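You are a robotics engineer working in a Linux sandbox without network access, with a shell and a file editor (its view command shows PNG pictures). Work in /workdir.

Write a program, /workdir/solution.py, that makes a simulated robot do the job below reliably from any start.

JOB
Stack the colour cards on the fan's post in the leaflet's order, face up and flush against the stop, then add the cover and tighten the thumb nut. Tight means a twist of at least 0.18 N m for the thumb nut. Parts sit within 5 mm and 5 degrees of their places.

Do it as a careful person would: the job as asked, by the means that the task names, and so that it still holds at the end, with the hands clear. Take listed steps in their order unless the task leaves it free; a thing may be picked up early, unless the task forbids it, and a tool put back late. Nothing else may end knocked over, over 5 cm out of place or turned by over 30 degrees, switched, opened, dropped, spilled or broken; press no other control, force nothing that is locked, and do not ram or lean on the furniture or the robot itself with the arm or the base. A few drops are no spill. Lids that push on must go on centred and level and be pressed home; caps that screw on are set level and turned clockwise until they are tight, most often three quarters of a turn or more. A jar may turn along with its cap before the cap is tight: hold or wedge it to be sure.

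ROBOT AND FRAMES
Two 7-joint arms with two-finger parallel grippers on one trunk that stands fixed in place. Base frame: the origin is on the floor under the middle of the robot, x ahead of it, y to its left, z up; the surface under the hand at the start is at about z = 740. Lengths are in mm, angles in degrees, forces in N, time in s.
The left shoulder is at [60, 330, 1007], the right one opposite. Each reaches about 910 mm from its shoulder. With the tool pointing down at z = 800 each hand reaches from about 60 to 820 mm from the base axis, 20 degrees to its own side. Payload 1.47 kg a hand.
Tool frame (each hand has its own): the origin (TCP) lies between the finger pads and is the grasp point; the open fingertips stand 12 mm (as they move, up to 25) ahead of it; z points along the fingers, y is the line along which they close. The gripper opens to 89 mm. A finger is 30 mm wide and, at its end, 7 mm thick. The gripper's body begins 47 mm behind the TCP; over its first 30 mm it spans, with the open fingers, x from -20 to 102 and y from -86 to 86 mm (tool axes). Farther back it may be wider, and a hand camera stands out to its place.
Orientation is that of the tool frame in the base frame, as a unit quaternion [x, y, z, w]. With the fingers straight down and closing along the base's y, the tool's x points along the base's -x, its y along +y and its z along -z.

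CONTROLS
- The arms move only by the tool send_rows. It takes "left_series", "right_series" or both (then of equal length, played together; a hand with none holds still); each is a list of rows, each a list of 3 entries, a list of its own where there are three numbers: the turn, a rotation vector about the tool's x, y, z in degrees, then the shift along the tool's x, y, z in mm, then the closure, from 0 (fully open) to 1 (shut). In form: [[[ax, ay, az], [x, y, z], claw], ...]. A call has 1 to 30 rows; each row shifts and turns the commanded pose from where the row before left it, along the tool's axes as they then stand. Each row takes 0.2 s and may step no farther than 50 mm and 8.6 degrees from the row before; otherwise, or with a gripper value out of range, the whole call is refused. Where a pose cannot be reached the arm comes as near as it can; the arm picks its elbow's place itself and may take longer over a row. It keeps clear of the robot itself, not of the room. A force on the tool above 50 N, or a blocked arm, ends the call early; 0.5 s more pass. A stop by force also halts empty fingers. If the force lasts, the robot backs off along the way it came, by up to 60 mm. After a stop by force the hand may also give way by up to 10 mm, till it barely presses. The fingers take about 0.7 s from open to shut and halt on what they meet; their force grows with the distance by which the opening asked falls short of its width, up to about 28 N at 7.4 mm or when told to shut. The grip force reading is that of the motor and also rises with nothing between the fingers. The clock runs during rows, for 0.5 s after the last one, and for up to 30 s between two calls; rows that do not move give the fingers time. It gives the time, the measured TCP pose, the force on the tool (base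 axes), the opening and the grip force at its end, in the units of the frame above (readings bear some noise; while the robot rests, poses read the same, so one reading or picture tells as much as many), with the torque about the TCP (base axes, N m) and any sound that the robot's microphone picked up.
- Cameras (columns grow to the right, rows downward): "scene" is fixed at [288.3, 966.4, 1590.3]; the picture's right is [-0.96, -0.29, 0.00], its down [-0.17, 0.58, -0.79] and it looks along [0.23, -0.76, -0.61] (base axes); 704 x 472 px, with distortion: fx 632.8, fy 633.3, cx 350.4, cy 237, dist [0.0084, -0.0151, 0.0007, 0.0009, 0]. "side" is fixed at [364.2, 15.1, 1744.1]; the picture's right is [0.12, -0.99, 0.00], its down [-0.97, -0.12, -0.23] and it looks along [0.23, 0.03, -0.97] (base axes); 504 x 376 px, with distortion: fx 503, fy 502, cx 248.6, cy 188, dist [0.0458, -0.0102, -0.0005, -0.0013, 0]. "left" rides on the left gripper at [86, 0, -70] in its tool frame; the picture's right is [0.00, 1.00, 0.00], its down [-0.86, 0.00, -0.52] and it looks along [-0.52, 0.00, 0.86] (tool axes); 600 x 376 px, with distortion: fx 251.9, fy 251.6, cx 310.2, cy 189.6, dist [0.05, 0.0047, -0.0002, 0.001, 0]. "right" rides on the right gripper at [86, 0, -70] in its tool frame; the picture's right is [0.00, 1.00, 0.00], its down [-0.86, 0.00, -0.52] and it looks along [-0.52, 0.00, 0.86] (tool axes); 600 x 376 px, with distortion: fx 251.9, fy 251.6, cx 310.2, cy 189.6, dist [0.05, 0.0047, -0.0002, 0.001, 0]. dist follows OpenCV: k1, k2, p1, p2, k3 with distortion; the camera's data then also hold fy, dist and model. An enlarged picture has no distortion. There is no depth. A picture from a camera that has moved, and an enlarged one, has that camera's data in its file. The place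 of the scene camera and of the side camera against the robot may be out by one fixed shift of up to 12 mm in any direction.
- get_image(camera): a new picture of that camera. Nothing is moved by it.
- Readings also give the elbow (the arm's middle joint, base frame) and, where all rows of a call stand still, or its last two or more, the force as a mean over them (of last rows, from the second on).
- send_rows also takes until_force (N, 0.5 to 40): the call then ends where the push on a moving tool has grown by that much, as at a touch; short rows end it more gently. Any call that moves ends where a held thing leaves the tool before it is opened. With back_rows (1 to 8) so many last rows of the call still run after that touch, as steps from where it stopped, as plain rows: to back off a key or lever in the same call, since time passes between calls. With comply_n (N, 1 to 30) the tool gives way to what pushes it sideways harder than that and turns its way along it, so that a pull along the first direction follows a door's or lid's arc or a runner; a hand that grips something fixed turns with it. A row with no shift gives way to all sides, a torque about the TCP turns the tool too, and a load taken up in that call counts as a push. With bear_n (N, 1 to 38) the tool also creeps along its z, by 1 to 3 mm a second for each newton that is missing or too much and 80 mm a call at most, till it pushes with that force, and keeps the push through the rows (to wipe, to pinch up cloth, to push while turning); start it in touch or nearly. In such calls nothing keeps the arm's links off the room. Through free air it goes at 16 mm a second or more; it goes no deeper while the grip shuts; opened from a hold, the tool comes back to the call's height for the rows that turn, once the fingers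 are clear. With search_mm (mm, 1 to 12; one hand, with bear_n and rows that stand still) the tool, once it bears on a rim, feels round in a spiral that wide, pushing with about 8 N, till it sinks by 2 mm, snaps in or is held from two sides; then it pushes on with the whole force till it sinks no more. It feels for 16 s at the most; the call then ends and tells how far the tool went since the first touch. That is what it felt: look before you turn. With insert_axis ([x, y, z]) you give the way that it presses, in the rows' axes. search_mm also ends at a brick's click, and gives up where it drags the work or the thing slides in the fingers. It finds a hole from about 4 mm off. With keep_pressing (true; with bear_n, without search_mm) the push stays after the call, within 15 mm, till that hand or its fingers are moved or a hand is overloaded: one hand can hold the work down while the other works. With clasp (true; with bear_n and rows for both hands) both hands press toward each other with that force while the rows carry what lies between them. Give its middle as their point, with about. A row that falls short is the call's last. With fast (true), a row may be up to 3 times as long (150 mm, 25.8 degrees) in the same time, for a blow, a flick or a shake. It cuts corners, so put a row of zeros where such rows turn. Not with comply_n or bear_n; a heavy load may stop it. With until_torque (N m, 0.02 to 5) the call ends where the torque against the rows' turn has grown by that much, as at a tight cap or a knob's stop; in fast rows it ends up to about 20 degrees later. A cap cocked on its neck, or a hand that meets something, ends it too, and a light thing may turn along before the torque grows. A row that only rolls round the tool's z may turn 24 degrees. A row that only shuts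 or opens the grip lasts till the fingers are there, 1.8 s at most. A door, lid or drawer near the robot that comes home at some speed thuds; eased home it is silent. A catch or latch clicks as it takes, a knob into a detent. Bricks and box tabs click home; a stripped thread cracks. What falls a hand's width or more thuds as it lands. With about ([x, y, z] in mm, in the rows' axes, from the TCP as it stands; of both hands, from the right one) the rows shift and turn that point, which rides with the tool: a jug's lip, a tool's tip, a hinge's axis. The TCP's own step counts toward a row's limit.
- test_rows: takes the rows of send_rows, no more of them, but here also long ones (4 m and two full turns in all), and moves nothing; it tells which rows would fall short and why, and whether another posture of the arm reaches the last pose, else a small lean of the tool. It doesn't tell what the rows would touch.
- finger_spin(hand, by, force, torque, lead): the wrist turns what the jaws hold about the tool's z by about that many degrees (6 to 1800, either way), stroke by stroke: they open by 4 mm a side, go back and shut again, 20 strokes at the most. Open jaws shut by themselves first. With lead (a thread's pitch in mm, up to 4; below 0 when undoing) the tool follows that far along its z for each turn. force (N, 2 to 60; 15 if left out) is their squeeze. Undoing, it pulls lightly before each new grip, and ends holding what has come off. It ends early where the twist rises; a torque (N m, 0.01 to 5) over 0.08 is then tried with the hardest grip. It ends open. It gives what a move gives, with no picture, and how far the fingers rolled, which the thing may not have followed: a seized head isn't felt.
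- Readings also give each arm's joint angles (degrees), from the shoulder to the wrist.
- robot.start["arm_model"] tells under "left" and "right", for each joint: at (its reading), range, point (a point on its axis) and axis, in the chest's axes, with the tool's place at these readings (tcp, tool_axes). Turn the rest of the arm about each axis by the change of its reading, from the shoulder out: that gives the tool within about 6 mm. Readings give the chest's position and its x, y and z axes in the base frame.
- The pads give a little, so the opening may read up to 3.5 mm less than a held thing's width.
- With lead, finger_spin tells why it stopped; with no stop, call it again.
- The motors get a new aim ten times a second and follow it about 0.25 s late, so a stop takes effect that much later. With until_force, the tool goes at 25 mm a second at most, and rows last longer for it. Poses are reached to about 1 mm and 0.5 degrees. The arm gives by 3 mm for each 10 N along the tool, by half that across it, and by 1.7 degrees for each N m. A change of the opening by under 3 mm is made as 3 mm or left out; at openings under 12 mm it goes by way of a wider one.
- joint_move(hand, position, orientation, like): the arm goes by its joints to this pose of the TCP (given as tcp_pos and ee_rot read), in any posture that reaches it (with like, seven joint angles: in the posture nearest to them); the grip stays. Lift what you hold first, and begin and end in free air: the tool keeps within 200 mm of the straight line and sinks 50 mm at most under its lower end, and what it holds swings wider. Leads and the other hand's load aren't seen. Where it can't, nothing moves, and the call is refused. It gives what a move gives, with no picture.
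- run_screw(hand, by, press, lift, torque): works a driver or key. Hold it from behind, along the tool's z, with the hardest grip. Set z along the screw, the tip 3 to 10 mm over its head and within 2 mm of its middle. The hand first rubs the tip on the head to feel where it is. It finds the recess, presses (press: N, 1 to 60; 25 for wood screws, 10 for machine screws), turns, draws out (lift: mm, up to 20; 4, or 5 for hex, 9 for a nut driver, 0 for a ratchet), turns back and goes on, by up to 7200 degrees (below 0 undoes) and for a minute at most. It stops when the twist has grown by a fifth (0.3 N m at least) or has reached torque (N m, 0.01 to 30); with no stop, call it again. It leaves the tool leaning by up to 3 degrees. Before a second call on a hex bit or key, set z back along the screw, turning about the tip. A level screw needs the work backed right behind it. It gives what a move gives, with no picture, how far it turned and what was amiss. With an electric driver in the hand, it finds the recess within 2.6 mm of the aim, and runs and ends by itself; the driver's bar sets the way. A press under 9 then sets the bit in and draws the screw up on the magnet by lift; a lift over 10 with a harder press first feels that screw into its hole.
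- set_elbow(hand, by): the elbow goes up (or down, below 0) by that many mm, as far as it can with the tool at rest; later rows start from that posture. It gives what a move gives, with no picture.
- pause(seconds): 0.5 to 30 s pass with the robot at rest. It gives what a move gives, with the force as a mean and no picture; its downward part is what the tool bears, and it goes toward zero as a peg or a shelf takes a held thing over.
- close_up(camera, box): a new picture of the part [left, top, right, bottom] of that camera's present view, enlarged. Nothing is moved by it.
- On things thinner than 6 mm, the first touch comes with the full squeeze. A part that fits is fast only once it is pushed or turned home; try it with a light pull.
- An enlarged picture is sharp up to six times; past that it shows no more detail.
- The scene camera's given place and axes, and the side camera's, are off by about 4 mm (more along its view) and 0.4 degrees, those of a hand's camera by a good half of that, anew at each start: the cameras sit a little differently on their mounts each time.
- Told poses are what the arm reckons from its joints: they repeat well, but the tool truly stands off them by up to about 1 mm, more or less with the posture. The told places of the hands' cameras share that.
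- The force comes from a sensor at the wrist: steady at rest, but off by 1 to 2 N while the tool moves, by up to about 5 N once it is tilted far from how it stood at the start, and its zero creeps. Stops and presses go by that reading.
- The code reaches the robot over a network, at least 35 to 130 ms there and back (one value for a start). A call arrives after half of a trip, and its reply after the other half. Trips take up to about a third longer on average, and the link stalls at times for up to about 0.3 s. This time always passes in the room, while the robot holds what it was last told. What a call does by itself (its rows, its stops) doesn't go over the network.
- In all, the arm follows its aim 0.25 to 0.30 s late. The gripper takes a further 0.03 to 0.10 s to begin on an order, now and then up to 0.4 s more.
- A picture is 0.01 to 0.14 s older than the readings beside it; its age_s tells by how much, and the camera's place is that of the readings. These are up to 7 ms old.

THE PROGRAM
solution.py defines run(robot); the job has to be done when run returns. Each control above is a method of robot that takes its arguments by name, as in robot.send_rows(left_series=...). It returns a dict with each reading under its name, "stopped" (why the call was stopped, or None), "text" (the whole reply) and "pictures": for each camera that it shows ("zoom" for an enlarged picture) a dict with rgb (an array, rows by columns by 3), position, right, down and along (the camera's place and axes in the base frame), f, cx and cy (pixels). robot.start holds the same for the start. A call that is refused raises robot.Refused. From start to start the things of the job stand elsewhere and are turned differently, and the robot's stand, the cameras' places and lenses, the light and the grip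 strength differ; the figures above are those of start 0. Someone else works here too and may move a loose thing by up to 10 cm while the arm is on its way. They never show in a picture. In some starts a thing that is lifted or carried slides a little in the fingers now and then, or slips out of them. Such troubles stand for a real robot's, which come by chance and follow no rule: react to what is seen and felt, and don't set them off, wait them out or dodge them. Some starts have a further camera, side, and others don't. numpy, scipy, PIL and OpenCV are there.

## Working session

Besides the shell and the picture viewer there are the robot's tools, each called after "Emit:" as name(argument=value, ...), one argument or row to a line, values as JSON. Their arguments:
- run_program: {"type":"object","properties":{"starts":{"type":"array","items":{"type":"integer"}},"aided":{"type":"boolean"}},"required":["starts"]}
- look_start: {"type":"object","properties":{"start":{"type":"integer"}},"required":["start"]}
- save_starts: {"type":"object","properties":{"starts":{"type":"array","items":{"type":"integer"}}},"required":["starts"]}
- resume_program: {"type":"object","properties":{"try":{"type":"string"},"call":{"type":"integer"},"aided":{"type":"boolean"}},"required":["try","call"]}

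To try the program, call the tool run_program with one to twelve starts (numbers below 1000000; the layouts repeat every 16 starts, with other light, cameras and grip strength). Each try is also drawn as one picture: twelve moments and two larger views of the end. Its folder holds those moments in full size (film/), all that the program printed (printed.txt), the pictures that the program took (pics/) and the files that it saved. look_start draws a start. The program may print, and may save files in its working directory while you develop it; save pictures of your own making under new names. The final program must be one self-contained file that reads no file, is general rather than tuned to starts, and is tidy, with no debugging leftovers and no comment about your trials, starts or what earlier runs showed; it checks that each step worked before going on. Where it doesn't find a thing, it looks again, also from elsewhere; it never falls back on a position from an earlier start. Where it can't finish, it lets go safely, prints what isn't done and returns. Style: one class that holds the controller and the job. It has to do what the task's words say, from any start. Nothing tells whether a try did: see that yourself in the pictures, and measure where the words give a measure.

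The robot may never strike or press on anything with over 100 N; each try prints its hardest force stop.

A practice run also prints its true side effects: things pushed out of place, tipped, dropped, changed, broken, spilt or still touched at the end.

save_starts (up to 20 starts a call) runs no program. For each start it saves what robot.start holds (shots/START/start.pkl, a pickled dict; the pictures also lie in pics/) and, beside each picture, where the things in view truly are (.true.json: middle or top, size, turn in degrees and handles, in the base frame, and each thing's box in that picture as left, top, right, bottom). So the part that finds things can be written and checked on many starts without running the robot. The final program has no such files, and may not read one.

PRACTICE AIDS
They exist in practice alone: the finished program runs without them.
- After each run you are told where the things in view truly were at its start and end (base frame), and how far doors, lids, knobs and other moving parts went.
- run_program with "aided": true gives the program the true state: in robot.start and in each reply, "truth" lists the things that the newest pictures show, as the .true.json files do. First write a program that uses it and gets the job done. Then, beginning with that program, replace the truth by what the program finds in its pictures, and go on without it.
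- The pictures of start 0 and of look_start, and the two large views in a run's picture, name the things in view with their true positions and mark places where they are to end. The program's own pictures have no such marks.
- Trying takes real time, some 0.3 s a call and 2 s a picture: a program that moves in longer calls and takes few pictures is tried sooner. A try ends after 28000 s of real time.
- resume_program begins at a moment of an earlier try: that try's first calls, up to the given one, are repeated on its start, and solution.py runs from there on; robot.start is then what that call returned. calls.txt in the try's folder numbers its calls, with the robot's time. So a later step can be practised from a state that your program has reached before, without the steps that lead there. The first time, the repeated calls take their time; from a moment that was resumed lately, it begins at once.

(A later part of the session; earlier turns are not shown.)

```bash
cd /workdir && wc -l src/*.py && cat src/a_geom.py src/b_shapes.py
```

```text
  119 src/a_geom.py
  102 src/b_shapes.py
  130 src/c_vision.py
  141 src/d_colour.py
  200 src/f_arms.py
  552 src/g_job.py
 1244 total
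import itertools

import cv2
import numpy as np
from scipy.optimize import linear_sum_assignment
from scipy.spatial.transform import Rotation

UP = np.array([0.0, 0.0, 1.0])
SIDES = {"left": 1.0, "right": -1.0}
TABLE = 740.0
FULL_OPENING = 88.7
EASY_SPAN = 638.0
CARD_COUNT = 9
STOP_GAP = 1.5
TWIST = 0.25


# Geometry. A pose is a 4 x 4 matrix; lengths are in mm and angles in degrees.

def frame(shift=(0, 0, 0), turn=(0, 0, 0)):
    pose = np.eye(4)
    pose[:3, :3] = Rotation.from_rotvec(np.array(turn, float), degrees=True).as_matrix()
    pose[:3, 3] = shift
    return pose


def turn_of(pose):
    return Rotation.from_matrix(pose[:3, :3]).as_rotvec(degrees=True)


def inverse(pose):
    return np.linalg.inv(pose)


def apply(pose, points):
    return np.asarray(points, float) @ pose[:3, :3].T + pose[:3, 3]


def wrap(angle):
    return (angle + 180.0) % 360.0 - 180.0


def heading(pose):
    return np.degrees(np.arctan2(pose[1, 0], pose[0, 0]))


def tilt(pose):
    return np.degrees(np.arccos(np.clip(pose[2, 2], -1.0, 1.0)))


def apart(one, other):
    return np.linalg.norm(one[:3, 3] - other[:3, 3])


def level(pose):
    return frame(pose[:3, 3], UP * heading(pose))


def raised(pose, by):
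    return frame(UP * by) @ pose


def tool(position, yaw, lean=0.0):
    """A hand pointing down, its x along yaw; a positive lean points the fingers that way too."""
    return frame(position, UP * yaw) @ frame(turn=(0, -lean, 0)) @ frame(turn=(180, 0, 0))


def tip_reach(opening):
    """How far the fingertips stand ahead of the TCP."""
    return np.interp(opening, [24, 38, 46, 56, 70, 88.7], [24.8, 24.4, 23.5, 21.8, 18.5, 12.0])


def finger_points(opening):
    """For each finger, points in the tool frame that fill it."""
    tip = tip_reach(opening)
    slices = [(tip, 8), (0, 14), (-20, 26), (-47, 42)]
    return [np.array([(x, side * (opening / 2 + out), z) for z, thick in slices
                      for x in np.arange(-15, 16, 5) for out in np.linspace(0, thick, 4)])
            for side in (1, -1)]


def project(picture, points):
    """The pixels at which base-frame points appear; far outside for points behind the camera."""
    axes = np.array([picture["right"], picture["down"], picture["along"]])
    seen = (np.asarray(points, float) - picture["position"]) @ axes.T
    depth = np.maximum(seen[..., 2], 1e-3)
    x, y = seen[..., 0] / depth, seen[..., 1] / depth
    k1, k2, p1, p2, k3 = picture.get("dist", np.zeros(5))
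    x, y = np.clip(x, -4, 4), np.clip(y, -4, 4)
    r2 = np.minimum(x * x + y * y, 2.5)
    gain = 1 + r2 * (k1 + r2 * (k2 + r2 * k3))
    u = x * gain + 2 * p1 * x * y + p2 * (r2 + 2 * x * x)
    v = y * gain + 2 * p2 * x * y + p1 * (r2 + 2 * y * y)
    return np.stack([picture["cx"] + picture["f"] * u,
                     picture["cy"] + picture.get("fy", picture["f"]) * v], -1)


def in_view(picture, pixels, margin=2):
    """Which pixels lie inside the picture and clear of the fingers."""
    rows, columns = picture["rgb"].shape[:2]
    inside = ((pixels >= margin) & (pixels <= [columns - 1 - margin, rows - 1 - margin])).all(-1)
    if "fingers" in picture:
        whole = np.where(inside[..., None], pixels, 0).astype(int)
        inside &= picture["fingers"][whole[..., 1], whole[..., 0]] == 0
    return inside


def sample(picture, pixels):
    """The slightly smoothed colours at a table of pixels."""
    if "smooth" not in picture:
        picture["smooth"] = cv2.GaussianBlur(picture["rgb"].astype(np.float32), (0, 0), 0.6)
    return cv2.remap(picture["smooth"], pixels.astype(np.float32), None, cv2.INTER_LINEAR,
                     borderMode=cv2.BORDER_REPLICATE)


def grid(xs, ys, z=0.0):
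    x, y = np.meshgrid(xs, ys)
    return np.stack([x, y, np.full(x.shape, z)], -1)


# The things' shapes. Each function takes the camera's place in the thing's own frame and gives
# the edges that show from there, as rows of point, direction and the number of the feature.

def line(start, end, feature=0, step=4.0):
    start, end = np.array(start, float), np.array(end, float)
    length = np.linalg.norm(end - start)
    count = max(2, round(length / step))
    points = start + np.outer((np.arange(count) + 0.5) / count, end - start)
    return np.c_[points, np.tile((end - start) / length, (count, 1)), np.full(count, feature)]


def arc(radius, z, count, feature=0, start=0.0, end=360.0):
    angle = np.radians(start + (end - start) * (np.arange(count) + 0.5) / count)
    cos, sin, way = np.cos(angle), np.sin(angle), np.sign(end - start)
    return np.c_[radius * cos, radius * sin, np.full(count, z), -way * sin, way * cos,
                 np.zeros(count), np.full(count, feature)]


def polygon(corners, z, feature=0, step=4.0):
    ends = zip(corners, corners[1:] + corners[:1])
    return np.vstack([line((*a, z), (*b, z), feature, step) for a, b in ends])


def facing(edges, eye):
    """Which walls under these edges face the camera; the material lies left of an edge."""
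    return np.einsum("ij,ij->i", np.cross(edges[:, 3:6], UP), eye - edges[:, :3]) > 0


def silhouette(rim, depth, eye):
    """The outline of a slab whose upper edge is rim."""
    edges = rim.copy()
    edges[facing(rim, eye) == (eye[2] > rim[:, 2]), 2] -= depth
    return edges


POST_HEIGHT = 46.0
STOP_THICKNESS = 6.0
CARD_RIM = np.vstack([
    line((-136, -20, 2), (0, -20, 2)), line((0, 20, 2), (-136, 20, 2)),
    arc(19.9, 2, 24, 1, -90, 90), line((-140, 16, 2), (-140, -16, 2), 2, 3.0)])
HOLE_RIM = arc(3.45, 2, 24, 3)
PLATE_RIM = polygon([(-144, -28), (24, -28), (24, 28), (-144, 28)], 0)


def card_edges(eye):
    """A card; the origin is the middle of its hole and x points to its round end."""
    return np.vstack([silhouette(CARD_RIM, 4.0, eye), HOLE_RIM])


def flanks(radius, low, high, eye, feature, step):
    """The two straight edges of an upright cylinder; none when it is seen from above."""
    away = np.hypot(eye[0], eye[1])
    if away < 0.25 * abs(eye[2] - high) or away < 2 * radius:
        return np.zeros((0, 7))
    angles = np.arctan2(eye[1], eye[0]) + np.array([-1, 1]) * np.arccos(radius / away)
    return np.vstack([line((x, y, low), (x, y, high), feature, step)
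                      for x, y in radius * np.c_[np.cos(angles), np.sin(angles)]])


def post_edges(eye):
    """The top of the post; the origin is where it stands on the fan's back."""
    return np.vstack([arc(2.95, POST_HEIGHT - 1.4, 24), flanks(2.95, 38, POST_HEIGHT - 2, eye, 0, 1.0),
                      arc(1.65, POST_HEIGHT, 12, 1)])


def fan_edges(eye):
    post = post_edges(eye)
    post[:, 6] = 1
    return np.vstack([PLATE_RIM, post])


NUT_RIMS = arc(12.8, 5.5, 40), arc(12.8, -5.5, 40), arc(8.0, -8.5, 32, 2)
NUT_HOLES = arc(3.6, 5.5, 20, 1), arc(3.6, -8.5, 20, 1)
NUT_PLAN = np.vstack([arc(12.8, 0, 36), arc(3.6, 0, 8)])


def nut_edges(eye):
    """The thumb nut; the origin is the middle of its knurled head, and the collar is below it."""
    top, bottom, collar = NUT_RIMS
    collar = np.vstack([collar[facing(collar, eye) | (eye[2] < -8.5)], flanks(8, -8.5, -5.5, eye, 2, 1.0)])
    if eye[2] > -5.5:
        past = collar[:, :3] + (eye - collar[:, :3]) * (-5.5 - collar[:, 2:3]) / (eye[2] - collar[:, 2:3])
        collar = collar[np.hypot(past[:, 0], past[:, 1]) > 13.2]
    parts = [top[facing(top, eye) | (eye[2] > 5.5)], bottom[facing(bottom, eye) | (eye[2] < -5.5)],
             flanks(12.8, -5, 5, eye, 0, 2.0), collar]
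    if abs(eye[2]) > 0.3 * np.linalg.norm(eye):
        parts.append(NUT_HOLES[int(eye[2] < 0)])
    return np.vstack(parts)


# The leaflet is an A3 sheet that leans back on the table; its steps fill a grid of five columns.
SHEET_LEAN = 60.0
STEP_LEFT, STEP_WIDTH, STEP_TOPS = -200.0, 80.4, (267.5, 181.5)
SHEET_RIM = np.vstack([
    polygon([(-210, 0), (210, 0), (210, 297), (-210, 297)], 0, 0, 8.0),
    polygon([(47.6, 20.2), (194, 20.2), (194, 69.4), (47.6, 69.4)], 0, 1)])


def sheet_edges(eye):
    return SHEET_RIM
```

```bash
cd /workdir && cat src/c_vision.py src/d_colour.py
```

```text
# Finding shapes in pictures.

def contrast(change, colour):
    """A colour change relative to the colour, counting hue above brightness to discount shadows."""
    relative = change / (colour + 20.0)
    return relative - 0.6 * relative.mean(-1, keepdims=True)


def trace(picture, edges, pose, reach):
    """Seeks the picture's edge within reach (mm) across each edge of a shape."""
    points = apply(pose, edges[:, :3])
    pixels = project(picture, points)
    along = project(picture, apply(pose, edges[:, :3] + 0.2 * edges[:, 3:6])) - pixels
    along /= np.linalg.norm(along, axis=1, keepdims=True) + 1e-9
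    across = along[:, ::-1] * [1, -1]
    scale = picture["f"] / np.maximum((points - picture["position"]) @ picture["along"], 1.0)
    unit = max(0.5, np.median(scale) / 12)
    half = max(3, round(min(reach * np.median(scale) / unit, 40)))
    offsets = np.arange(-half - 4, half + 5) * unit
    lines = pixels[:, None] + offsets[:, None] * across[:, None]
    profile = sum(sample(picture, lines + 2 * unit * k * along[:, None]) for k in (-1, 0, 1)) / 3
    change = profile[:, 4:] - profile[:, :-4]
    strength = np.linalg.norm(contrast(change, (profile[:, 4:] + profile[:, :-4]) / 2), axis=-1)
    size = np.linalg.norm(change, axis=-1)
    peak = (size[:, 2:-2] >= size[:, 1:-3]) & (size[:, 2:-2] >= size[:, 3:-1])
    nearness = np.exp(-(np.arange(-half, half + 1) / half) ** 2)
    best = np.argmax(peak * np.minimum(strength[:, 2:-2], 0.35) * nearness, 1) + 2
    row = np.arange(len(edges))
    before, at, after = (size[row, best + k] for k in (-1, 0, 1))
    fine = np.clip(0.5 * (after - before) / np.maximum(2 * at - before - after, 1e-6), -1, 1)
    found = pixels + ((best + fine - half - 2) * unit)[:, None] * across
    weight = np.clip(strength[row, best] / 0.04 - 0.5, 0, 1) * peak[row, best - 2]
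    seen = in_view(picture, pixels, 4)
    noise = np.hypot(0.5, 0.2 * scale)
    return {"points": edges[seen, :3], "feature": edges[seen, 6], "found": found[seen],
            "across": across[seen] / noise[seen, None], "weight": weight[seen],
            "slack": (reach * scale / noise)[seen]}


def misfit(pictures, traces, pose):
    return np.concatenate([
        np.einsum("ij,ij->i", project(p, apply(pose, t["points"])) - t["found"], t["across"])
        for p, t in zip(pictures, traces)])


def fit(pictures, shape, guess, spread, reaches, change=np.zeros(6)):
    """Lays a shape on the pictures' edges. spread is the guess's doubt along and about its axes.

    Gives the pose, the share of each feature that lies on an edge and the share in view."""
    spread = np.array(spread, float)

    def moved(by):
        return guess @ frame(by[:3], by[3:])

    for reach in reaches:
        pose = moved(change)
        shapes = [shape(apply(inverse(pose), p["position"])) for p in pictures]
        traces = [trace(p, edges, pose, reach) for p, edges in zip(pictures, shapes)]
        weight, slack, feature = (np.concatenate([t[key] for t in traces])
                                  for key in ("weight", "slack", "feature"))
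        error = misfit(pictures, traces, pose)
        slopes = np.stack([(misfit(pictures, traces, moved(change + step)) - error) / 0.01
                           for step in np.eye(6) * 0.01], 1)
        step = np.zeros(6)
        for share in (0.6, 0.4, 0.25, 0.15, 0.15):
            trust = weight / (1 + ((error + slopes @ step) / np.maximum(share * slack, 1)) ** 2) ** 2
            normal = 0.2 * (slopes.T * trust)
            step = np.linalg.solve(normal @ slopes + np.diag(spread ** -2.0),
                                   -normal @ error - change / spread ** 2)
        change = change + step
    hit = weight * (np.abs(error + slopes @ step) < 1.5)
    support = np.array([hit[feature == k].sum() / max(4, (feature == k).sum()) for k in range(4)])
    share = len(hit) / sum(map(len, shapes))
    score = hit.sum() / max(len(hit), 1) * share ** 0.3 - 0.004 * np.sum((change / spread) ** 2)
    return {"pose": moved(change), "support": support, "in view": share, "score": score}


def best_fit(pictures, shape, guess, spread, tries=12, reaches=(4, 2.5, 1.5, 1)):
    """The best of several fits begun at scattered poses."""
    scatter = np.random.default_rng(0).normal(size=(tries, 6)) * spread * 0.7
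    scatter[0] = 0
    return max((fit(pictures, shape, guess, spread, reaches, start) for start in scatter),
               key=lambda result: result["score"])


def plan_view(picture, plane, xs, ys):
    """The picture as it lies on a plane, and where on it the camera sees."""
    pixels = project(picture, apply(plane, grid(xs, ys)))
    return sample(picture, pixels), in_view(picture, pixels)


def edge_field(colours, seen):
    """Edge directions as complex numbers of twice the angle, of length 1 at a clear edge."""
    colours = cv2.GaussianBlur(colours, (0, 0), 0.6)
    dx, dy = (contrast(cv2.Sobel(colours, cv2.CV_32F, *order) / 4, colours)
              for order in ((1, 0), (0, 1)))
    field = ((dx + 1j * dy) ** 2).sum(-1)
    inner = cv2.erode(seen.astype(np.uint8), np.ones((5, 5), np.uint8))
    return inner * field / (np.abs(field) + 0.06 ** 2)


def match(picture, plane, xs, ys, rim, angles, count):
    """The poses on a plane at which a flat shape best lies on edges, as (score, pose)."""
    field = edge_field(*plan_view(picture, plane, xs, ys))
    parts = [cv2.GaussianBlur(part.astype(np.float32), (0, 0), 0.8)
             for part in (field.real, field.imag)]
    step = xs[1] - xs[0]
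    middle = (rim[:, :3].max(0) + rim[:, :3].min(0)) / 2
    half = int(np.linalg.norm(rim[:, :3] - middle, axis=1).max() / step) + 2
    scores = []
    for angle in angles:
        turned = frame(turn=UP * angle)
        cells = np.round(apply(turned, rim[:, :3] - middle)[:, :2] / step).astype(int) + half
        twice = -(apply(turned, rim[:, 3:6]) @ [1, 1j, 0]) ** 2 / len(rim)
        score = 0
        for part, values in zip(parts, (twice.real, twice.imag)):
            kernel = np.zeros((2 * half + 1, 2 * half + 1), np.float32)
            np.add.at(kernel, (cells[:, 1], cells[:, 0]), values)
            score = score + cv2.filter2D(part, -1, kernel, borderType=cv2.BORDER_CONSTANT)
        scores.append(score)
    best, which = np.max(scores, 0), np.argmax(scores, 0)
    found = []
    for _ in range(count):
        row, column = np.unravel_index(best.argmax(), best.shape)
        pose = frame((xs[column], ys[row], 0), UP * angles[which[row, column]])
        found.append((best[row, column], plane @ pose @ frame(-middle)))
        cv2.circle(best, (int(column), int(row)), int(24 / step), -1.0, -1)
    return found


# Colours, and the leaflet.

def colours_at(picture, pose, points):
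    """The colours at points of a thing, or None where the picture doesn't show them all."""
    pixels = project(picture, apply(pose, points))
    return sample(picture, pixels).reshape(-1, 3) if in_view(picture, pixels).all() else None


def shade(colours, whites):
    """A colour against a white in the same light: two hue terms and a lesser one for lightness."""
    bright = whites[whites.sum(1) >= np.percentile(whites.sum(1), 70)]
    ratio = np.median(colours, 0) / np.median(bright, 0)
    red, green, blue = ratio / ratio.sum()
    return np.array([(red - green) / 1.41, (red + green - 2 * blue) / 2.45, 0.25 * ratio.mean()])


def card_shade(picture, pose):
    """A card's colour, taken beside its white label."""
    along = np.arange(-128, -100, 2.0)
    colours = colours_at(picture, pose, grid(along, [-16, -14.5, 14.5, 16], 2))
    whites = colours_at(picture, pose, grid(along, np.arange(-7, 8, 1.0), 2))
    return None if colours is None or whites is None else shade(colours, whites)


def step_shade(picture, sheet, step):
    """The colour of the card that a step of the leaflet adds; steps count from 0."""
    corner = sheet @ frame((STEP_LEFT + STEP_WIDTH * (step % 5), STEP_TOPS[step // 5], 0))
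    card = corner @ frame((26, -36.5, 0), UP * -12.5)
    colours = colours_at(picture, card, grid(np.arange(0, 22.0), [-1.5, 0, 1.5]))
    whites = colours_at(picture, corner, grid(np.arange(20, 46, 2.0), np.arange(-24, -14, 2.0)))
    return None if colours is None or whites is None else shade(colours, whites)


def find_sheet(picture, near):
    """Seeks the leaflet behind a point on the table."""
    xs, ys = np.arange(-480, 480, 4.0), np.arange(-20, 320, 4.0)
    found = [match(picture, frame(near + [ahead, 0, 0], UP * (yaw - 90)) @ frame(turn=(SHEET_LEAN, 0, 0)),
                   xs, ys, SHEET_RIM, [0], 1)[0]
             for ahead in range(60, 420, 18) for yaw in range(-24, 25, 6)]
    found.sort(key=lambda pair: -pair[0])
    return max((best_fit([picture], sheet_edges, guess, (8, 8, 12, 2, 3, 1), 6, (10, 6, 3, 2))
                for _, guess in found[:4]), key=lambda result: result["score"])


def pair_up(wanted, offered):
    """For each wanted colour the offered one, and how much worse the next best pairing is."""
    cost = ((np.array(wanted)[:, None] - np.array(offered)[None]) ** 2).sum(-1)
    rows, columns = linear_sum_assignment(cost)
    rivals = []
    for row, column in zip(rows, columns):
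        barred = cost.copy()
        barred[row, column] = 9.0
        rivals.append(barred[linear_sum_assignment(barred)].sum())
    return columns, min(rivals) - cost[rows, columns].sum()


def brass_spots(picture, plane, xs, ys, count):
    """Places on a plane where something the size of the nut is yellower than all around it."""
    colours, seen = plan_view(picture, plane, xs, ys)
    yellow = np.log((colours[..., 1] + 12) / (colours[..., 2] + 12))
    step = xs[1] - xs[0]
    middle = cv2.GaussianBlur(yellow, (0, 0), 4.5 / step)
    around = [np.roll(middle, np.round(27 / step * point[:2]).astype(int), (0, 1))
              for point in arc(1, 0, 12)]
    score = (middle - np.sort(around, 0)[-3]) * seen
    found = []
    for _ in range(count):
        row, column = np.unravel_index(score.argmax(), score.shape)
        found.append((score[row, column], apply(plane, (xs[column], ys[row], 0))))
        cv2.circle(score, (int(column), int(row)), int(24 / step), -1.0, -1)
    return found


def fit_nut(pictures, place, doubt):
    """The nut near a place, whichever way it lies."""
    turns = [(0, 0), (180, 0)] + list(itertools.product((30, 60, 90, 120, 150), range(0, 360, 40)))
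    guesses = []
    for picture in pictures:
        rough = [best_fit([picture], nut_edges, frame(place, UP * yaw) @ frame(turn=(lean, 0, 0)),
                          (doubt, doubt, doubt, 12, 12, 0.1), 3 if lean % 180 else 10, (5, 3, 2, 1.2))
                 for lean, yaw in turns]
        rough.sort(key=lambda result: -result["score"])
        guesses += [result["pose"] @ frame(turn=(flip, 0, 0)) for result in rough[:4] for flip in (0, 180)]
    return max((best_fit(pictures, nut_edges, guess, (3, 3, 3, 8, 8, 0.1), 4, (3, 2, 1, 0.6))
                for guess in guesses), key=lambda result: result["score"])


def table_around(place, half=330.0):
    """The columns and rows of a plan view round a place."""
    return tuple(np.arange(middle - half, middle + half, 2.0) for middle in place[:2])


def is_card(result):
    return result["score"] > 0.7 and result["support"][3] > 0.35 and result["in view"] > 0.6


def fit_card(picture, guess, doubt, slant=3.0):
    """A card near a guess, taken as level unless a slant fits clearly better."""
    flat = best_fit([picture], card_edges, level(guess), (doubt, doubt, doubt, 0.3, 0.3, 2), 8)
    if flat["score"] > 0.9:
        return flat
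    free = best_fit([picture], card_edges, guess, (doubt, doubt, doubt, slant, slant, 3),
                    int(4 * slant), (6, 4, 2.5, 1.5, 1))
    return free if free["score"] > flat["score"] + 0.04 else flat


def cards_in(picture, place, heights, slant=3.0):
    """The poses of the cards that lie at about these heights."""
    rim = np.vstack([CARD_RIM, HOLE_RIM[::2]])
    guesses = [guess for z in heights for _, guess in match(
        picture, frame(UP * z), *table_around(place), rim, np.arange(0, 360, 4), 12)]
    results = sorted((fit_card(picture, guess, 6, slant) for guess in guesses),
                     key=lambda result: -result["score"])
    poses = []
    for result in filter(is_card, results):
        if all(apart(result["pose"], pose) > 12 for pose in poses):
            poses.append(result["pose"])
    return poses


def fans_in(picture, place, height):
    """Poses at which the fan's back may lie, the likeliest first."""
    plates = match(picture, frame(UP * height), *table_around(place), PLATE_RIM, np.arange(0, 180, 4), 5)
    other_end = frame((-120, 0, 0), UP * 180)
    results = [best_fit([picture], fan_edges, plate @ end, (4, 4, 6, 0.3, 0.3, 2), 6)
               for _, plate in plates for end in (np.eye(4), other_end)]
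    return [result["pose"] for result in sorted(results, key=lambda result: -result["score"])]


def nuts_in(picture, place, height):
    """Places at which the nut may lie, the likeliest first."""
    area = frame(UP * height), *table_around(place, 260)
    rings = [pose[:3, 3] for _, pose in match(picture, *area, NUT_PLAN, [0], 4)]
    spots = [spot for _, spot in brass_spots(picture, *area, 4)]
    places = []
    for spot in itertools.chain(*zip(rings, spots)):
        if all(np.linalg.norm(spot - other) > 15 for other in places):
            places.append(spot)
    return places
```

```bash
cd /workdir && cat src/f_arms.py; ls src dev tmp runs
```

```text
class FanBuilder:
    """Drives the two arms and puts the colour fan together."""

    def __init__(self, robot):
        self.robot = robot
        self.start = self.state = robot.start
        self.aim = {hand: self.pose(hand) for hand in SIDES}
        self.start_pose = dict(self.aim)
        self.readings = dict.fromkeys(SIDES, 1)
        self.claw = dict.fromkeys(SIDES, 0.0)
        self.mount = {hand: np.zeros(3) for hand in SIDES}
        self.parked = set()
        self.fan = self.sheet = self.nut = None
        self.cards = []
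        self.stacked = 0

    # The arms.

    def pose(self, hand):
        turn = Rotation.from_quat(self.state[hand + "_ee_rot"]).as_rotvec(degrees=True)
        return frame(self.state[hand + "_tcp_pos"], turn)

    def opening(self, hand):
        return self.state[hand + "_opening"]

    def shoulder(self, hand):
        return np.add(self.start["chest position"], (60.0, 330.0 * SIDES[hand], 0.0))

    def bearing(self, hand, pose):
        x, y, _ = pose[:3, 3] - self.shoulder(hand)
        return np.degrees(np.arctan2(y, x))

    def span(self, hand, pose):
        """How far the arm has to stretch for a pose."""
        wrist = apply(pose, (0, 0, -246.6)) - self.shoulder(hand)
        along = wrist @ pose[:3, 2]
        return np.hypot(np.linalg.norm(wrist - along * pose[:3, 2]) - 76.0, along)

    def strain(self, hand, poses):
        """A cost for poses near the end of reach, of the wrist's roll or far across the body."""
        span = max(self.span(hand, pose) for pose in poses)
        roll = max(abs(wrap(heading(pose) - self.bearing(hand, pose))) for pose in poses)
        across = max(-SIDES[hand] * pose[1, 3] for pose in poses)
        return (10 * max(0, span - EASY_SPAN) + span / 100 + 10 * max(0, roll - 162)
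                + max(0, across - 120) / 2)

    def note(self, hand, reply):
        """Takes in a reply. Rows start from the commanded pose, which readings only scatter about."""
        self.state = reply
        pose, aim = self.pose(hand), self.aim[hand]
        arrived = not reply["stopped"] and apart(pose, aim) < 4
        self.readings[hand] = min(self.readings[hand] + 1, 4) if arrived else 0
        change = inverse(aim) @ pose
        share = 1 / max(self.readings[hand], 1)
        self.aim[hand] = aim @ frame(share * change[:3, 3], share * turn_of(change))
        return arrived

    def path(self, hand, goal, step):
        """Poses along the straight way to a goal, rolling the wrist the way it has room."""
        start = self.aim[hand]
        yaw = wrap(heading(goal) - heading(start))
        if abs(yaw) > 20:
            roll = self.state[hand + "_joint angles"][6]
            swing = wrap(self.bearing(hand, goal) - self.bearing(hand, start))
            yaw = min(yaw, yaw - 360, yaw + 360, key=lambda a: abs(roll + SIDES[hand] * (a - swing)))
        rest = turn_of(frame(turn=-UP * yaw) @ goal @ inverse(start))
        count = int(max(apart(goal, start) / step, (abs(yaw) + np.linalg.norm(rest)) / 8.3)) + 1
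        poses = []
        for share in np.arange(1, count + 1) / count:
            pose = frame(turn=UP * yaw * share) @ frame(turn=rest * share) @ start
            pose[:3, 3] = start[:3, 3] + share * (goal[:3, 3] - start[:3, 3])
            poses.append(pose)
        return poses

    def play(self, hand, poses, **options):
        """Sends poses as rows; tells whether the hand got to the last one."""
        for first in range(0, len(poses), 30):
            rows = []
            for pose in poses[first:first + 30]:
                change = inverse(self.aim[hand]) @ pose
                rows.append([turn_of(change).tolist(), change[:3, 3].tolist(), self.claw[hand]])
                self.aim[hand] = pose
            if not self.note(hand, self.robot.send_rows(**{hand + "_series": rows}, **options)):
                return False
        return True

    def move(self, hand, goal, step=40.0, **options):
        return self.play(hand, self.path(hand, goal, step), **options)

    def settle(self, hand, goal):
        """Moves to a goal and trims what is left over sideways."""
        aim = goal
        for _ in range(4):
            if not self.move(hand, aim, 15.0):
                return False
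            error = self.pose(hand)[:3, 3] - goal[:3, 3]
            if np.hypot(error[0], error[1]) < 0.4:
                break
            aim = frame(-0.3 * error) @ goal
        return True

    def travel_height(self):
        """The TCP's height at which the fingers and what they hold pass over the fan."""
        return TABLE + 250 if self.fan is None else self.fan[2, 3] + POST_HEIGHT + 46

    def lifted(self, pose, extra=0.0):
        return raised(pose, max(0.0, self.travel_height() + extra - pose[2, 3]))

    def rise(self, hand, extra=0.0):
        aim = self.aim[hand]
        goal = self.lifted(aim, extra)
        return apart(goal, aim) < 2 or self.move(hand, goal, 25.0)

    def travel(self, hand, goal):
        """Goes up, across and down to a goal, with the other arm out of the way."""
        for other in set(SIDES) - self.parked - {hand}:
            self.park(other)
        self.parked.discard(hand)
        over = self.lifted(goal)
        return (self.rise(hand) and self.move(hand, over)
                and (apart(over, goal) < 0.01 or self.move(hand, goal, 25.0)))

    def park(self, hand):
        """Takes a hand out to its own side, and the arm back to an easy posture."""
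        middle = 0.0 if self.fan is None else np.clip(apply(self.fan, (-60, 0, 0))[1], -120, 120)
        goal = tool((430, middle + 380 * SIDES[hand], TABLE + 220), 90)
        self.rise(hand)
        self.move(hand, goal)
        bearing = self.bearing(hand, goal)
        like = [-SIDES[hand] * bearing, -10, 0, 125, 0, 65, SIDES[hand] * (90 - bearing)]
        try:
            reply = self.robot.joint_move(
                hand=hand, position=goal[:3, 3].tolist(), like=[float(angle) for angle in like],
                orientation=Rotation.from_matrix(goal[:3, :3]).as_quat().tolist())
            self.aim[hand] = goal
            self.note(hand, reply)
        except self.robot.Refused:
            pass
        self.parked.add(hand)

    def jaws(self, hand, opening, wait=True):
        """Sets the opening: at once, or along with the next move."""
        self.claw[hand] = float(np.clip(1 - opening / FULL_OPENING, 0, 1))
        if wait:
            self.play(hand, [self.aim[hand]])

    def holds(self, hand, width):
        asked = (1 - self.claw[hand]) * FULL_OPENING
        return asked < width - 5 and width - 4.5 < self.opening(hand) < width + 3

    # The cameras.

    def look(self, camera, place=None, radius=0.0):
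        """A new picture, enlarged round a place if one is given."""
        if place is None:
            picture = dict(self.robot.get_image(camera=camera)["pictures"][camera])
        else:
            reply = self.robot.close_up(camera=camera, box=self.box(camera, place, radius))
            picture = dict(reply["pictures"]["zoom"])
        if camera in SIDES:
            pose = self.pose(camera)
            picture["position"] = picture["position"] + pose[:3, :3] @ self.mount[camera]
            picture["fingers"] = np.zeros(picture["rgb"].shape[:2], np.uint8)
            for points in finger_points(self.opening(camera)):
                pixels = np.round(project(picture, apply(pose, points))).astype(np.int32)
                cv2.fillConvexPoly(picture["fingers"], cv2.convexHull(pixels), 1)
        return picture

    def box(self, camera, place, radius):
        """The part of a camera's present view that shows a ball round a place."""
        first = self.start["pictures"][camera]
        if camera in SIDES:
            place = apply(self.start_pose[camera] @ inverse(self.pose(camera)),
                          place) - self.start_pose[camera][:3, :3] @ self.mount[camera]
        size = np.array(first["rgb"].shape[1::-1])
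        pixels = project(first, place + radius * np.array([first["down"], -first["down"]]))
        half = size * np.clip(np.linalg.norm(pixels[0] - pixels[1]) / size[1], 1 / 6, 1) / 2
        middle = np.clip(pixels.mean(0), half, size - half)
        return [int(edge) for edge in np.r_[middle - half, middle + half]]

    def views(self, place, shifts, hands=tuple(SIDES)):
        """Looks down on a place, shifted this way and that, then again from other sides."""
        for yaw, height in ((90, 250), (-90, 250), (0, 210), (150, 290)):
            for shift in shifts:
                middle = np.add(place[:2], shift)
                goal = tool((min(middle[0], 640), np.clip(middle[1], -430, 430), TABLE + height), yaw)
                hand = min(hands, key=lambda side: self.strain(side, [goal]))
                if self.strain(hand, [goal]) < 100:
                    self.jaws(hand, FULL_OPENING, wait=False)
                    self.travel(hand, goal)
                    yield hand, self.look(hand), middle

    def before_leaflet(self, point):
        """Whether a point lies clear of the leaflet, so that a hand may go there."""
        if self.sheet is None:
            return True
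        x, _, z = apply(inverse(self.sheet), point)
        return z > 8 or abs(x) > 240

dev:
base0.py
debug.py
e1.py
e2.py
e3.py
e4.py
e5.py
e6.py
motion.py

runs:
002_start1
003_start0
004_start0
005_start0
006_start0
007_start0
008_start0
009_start14
009_start2
009_start3
009_start5
010_start14
011_start16
011_start17
011_start20
011_start22
011_start23
011_start24
011_start25
011_start26
011_start27
011_start28
011_start29
011_start31
012_start0
012_start14
012_start3
012_start31

src:
a_geom.py
b_shapes.py
c_vision.py
d_colour.py
f_arms.py
g_job.py

tmp:
a.png
b.png
col.pkl
left0.png
left1.png
lg.py
m1.py
mont.py
o.txt
right0.png
right1.png
scene0.png
scene1.png
side0.png
side1.png
t1.py
t2.py
t3.py
t4.py
t5.py
t6.py
t7.py
t8.py
vl.py
```

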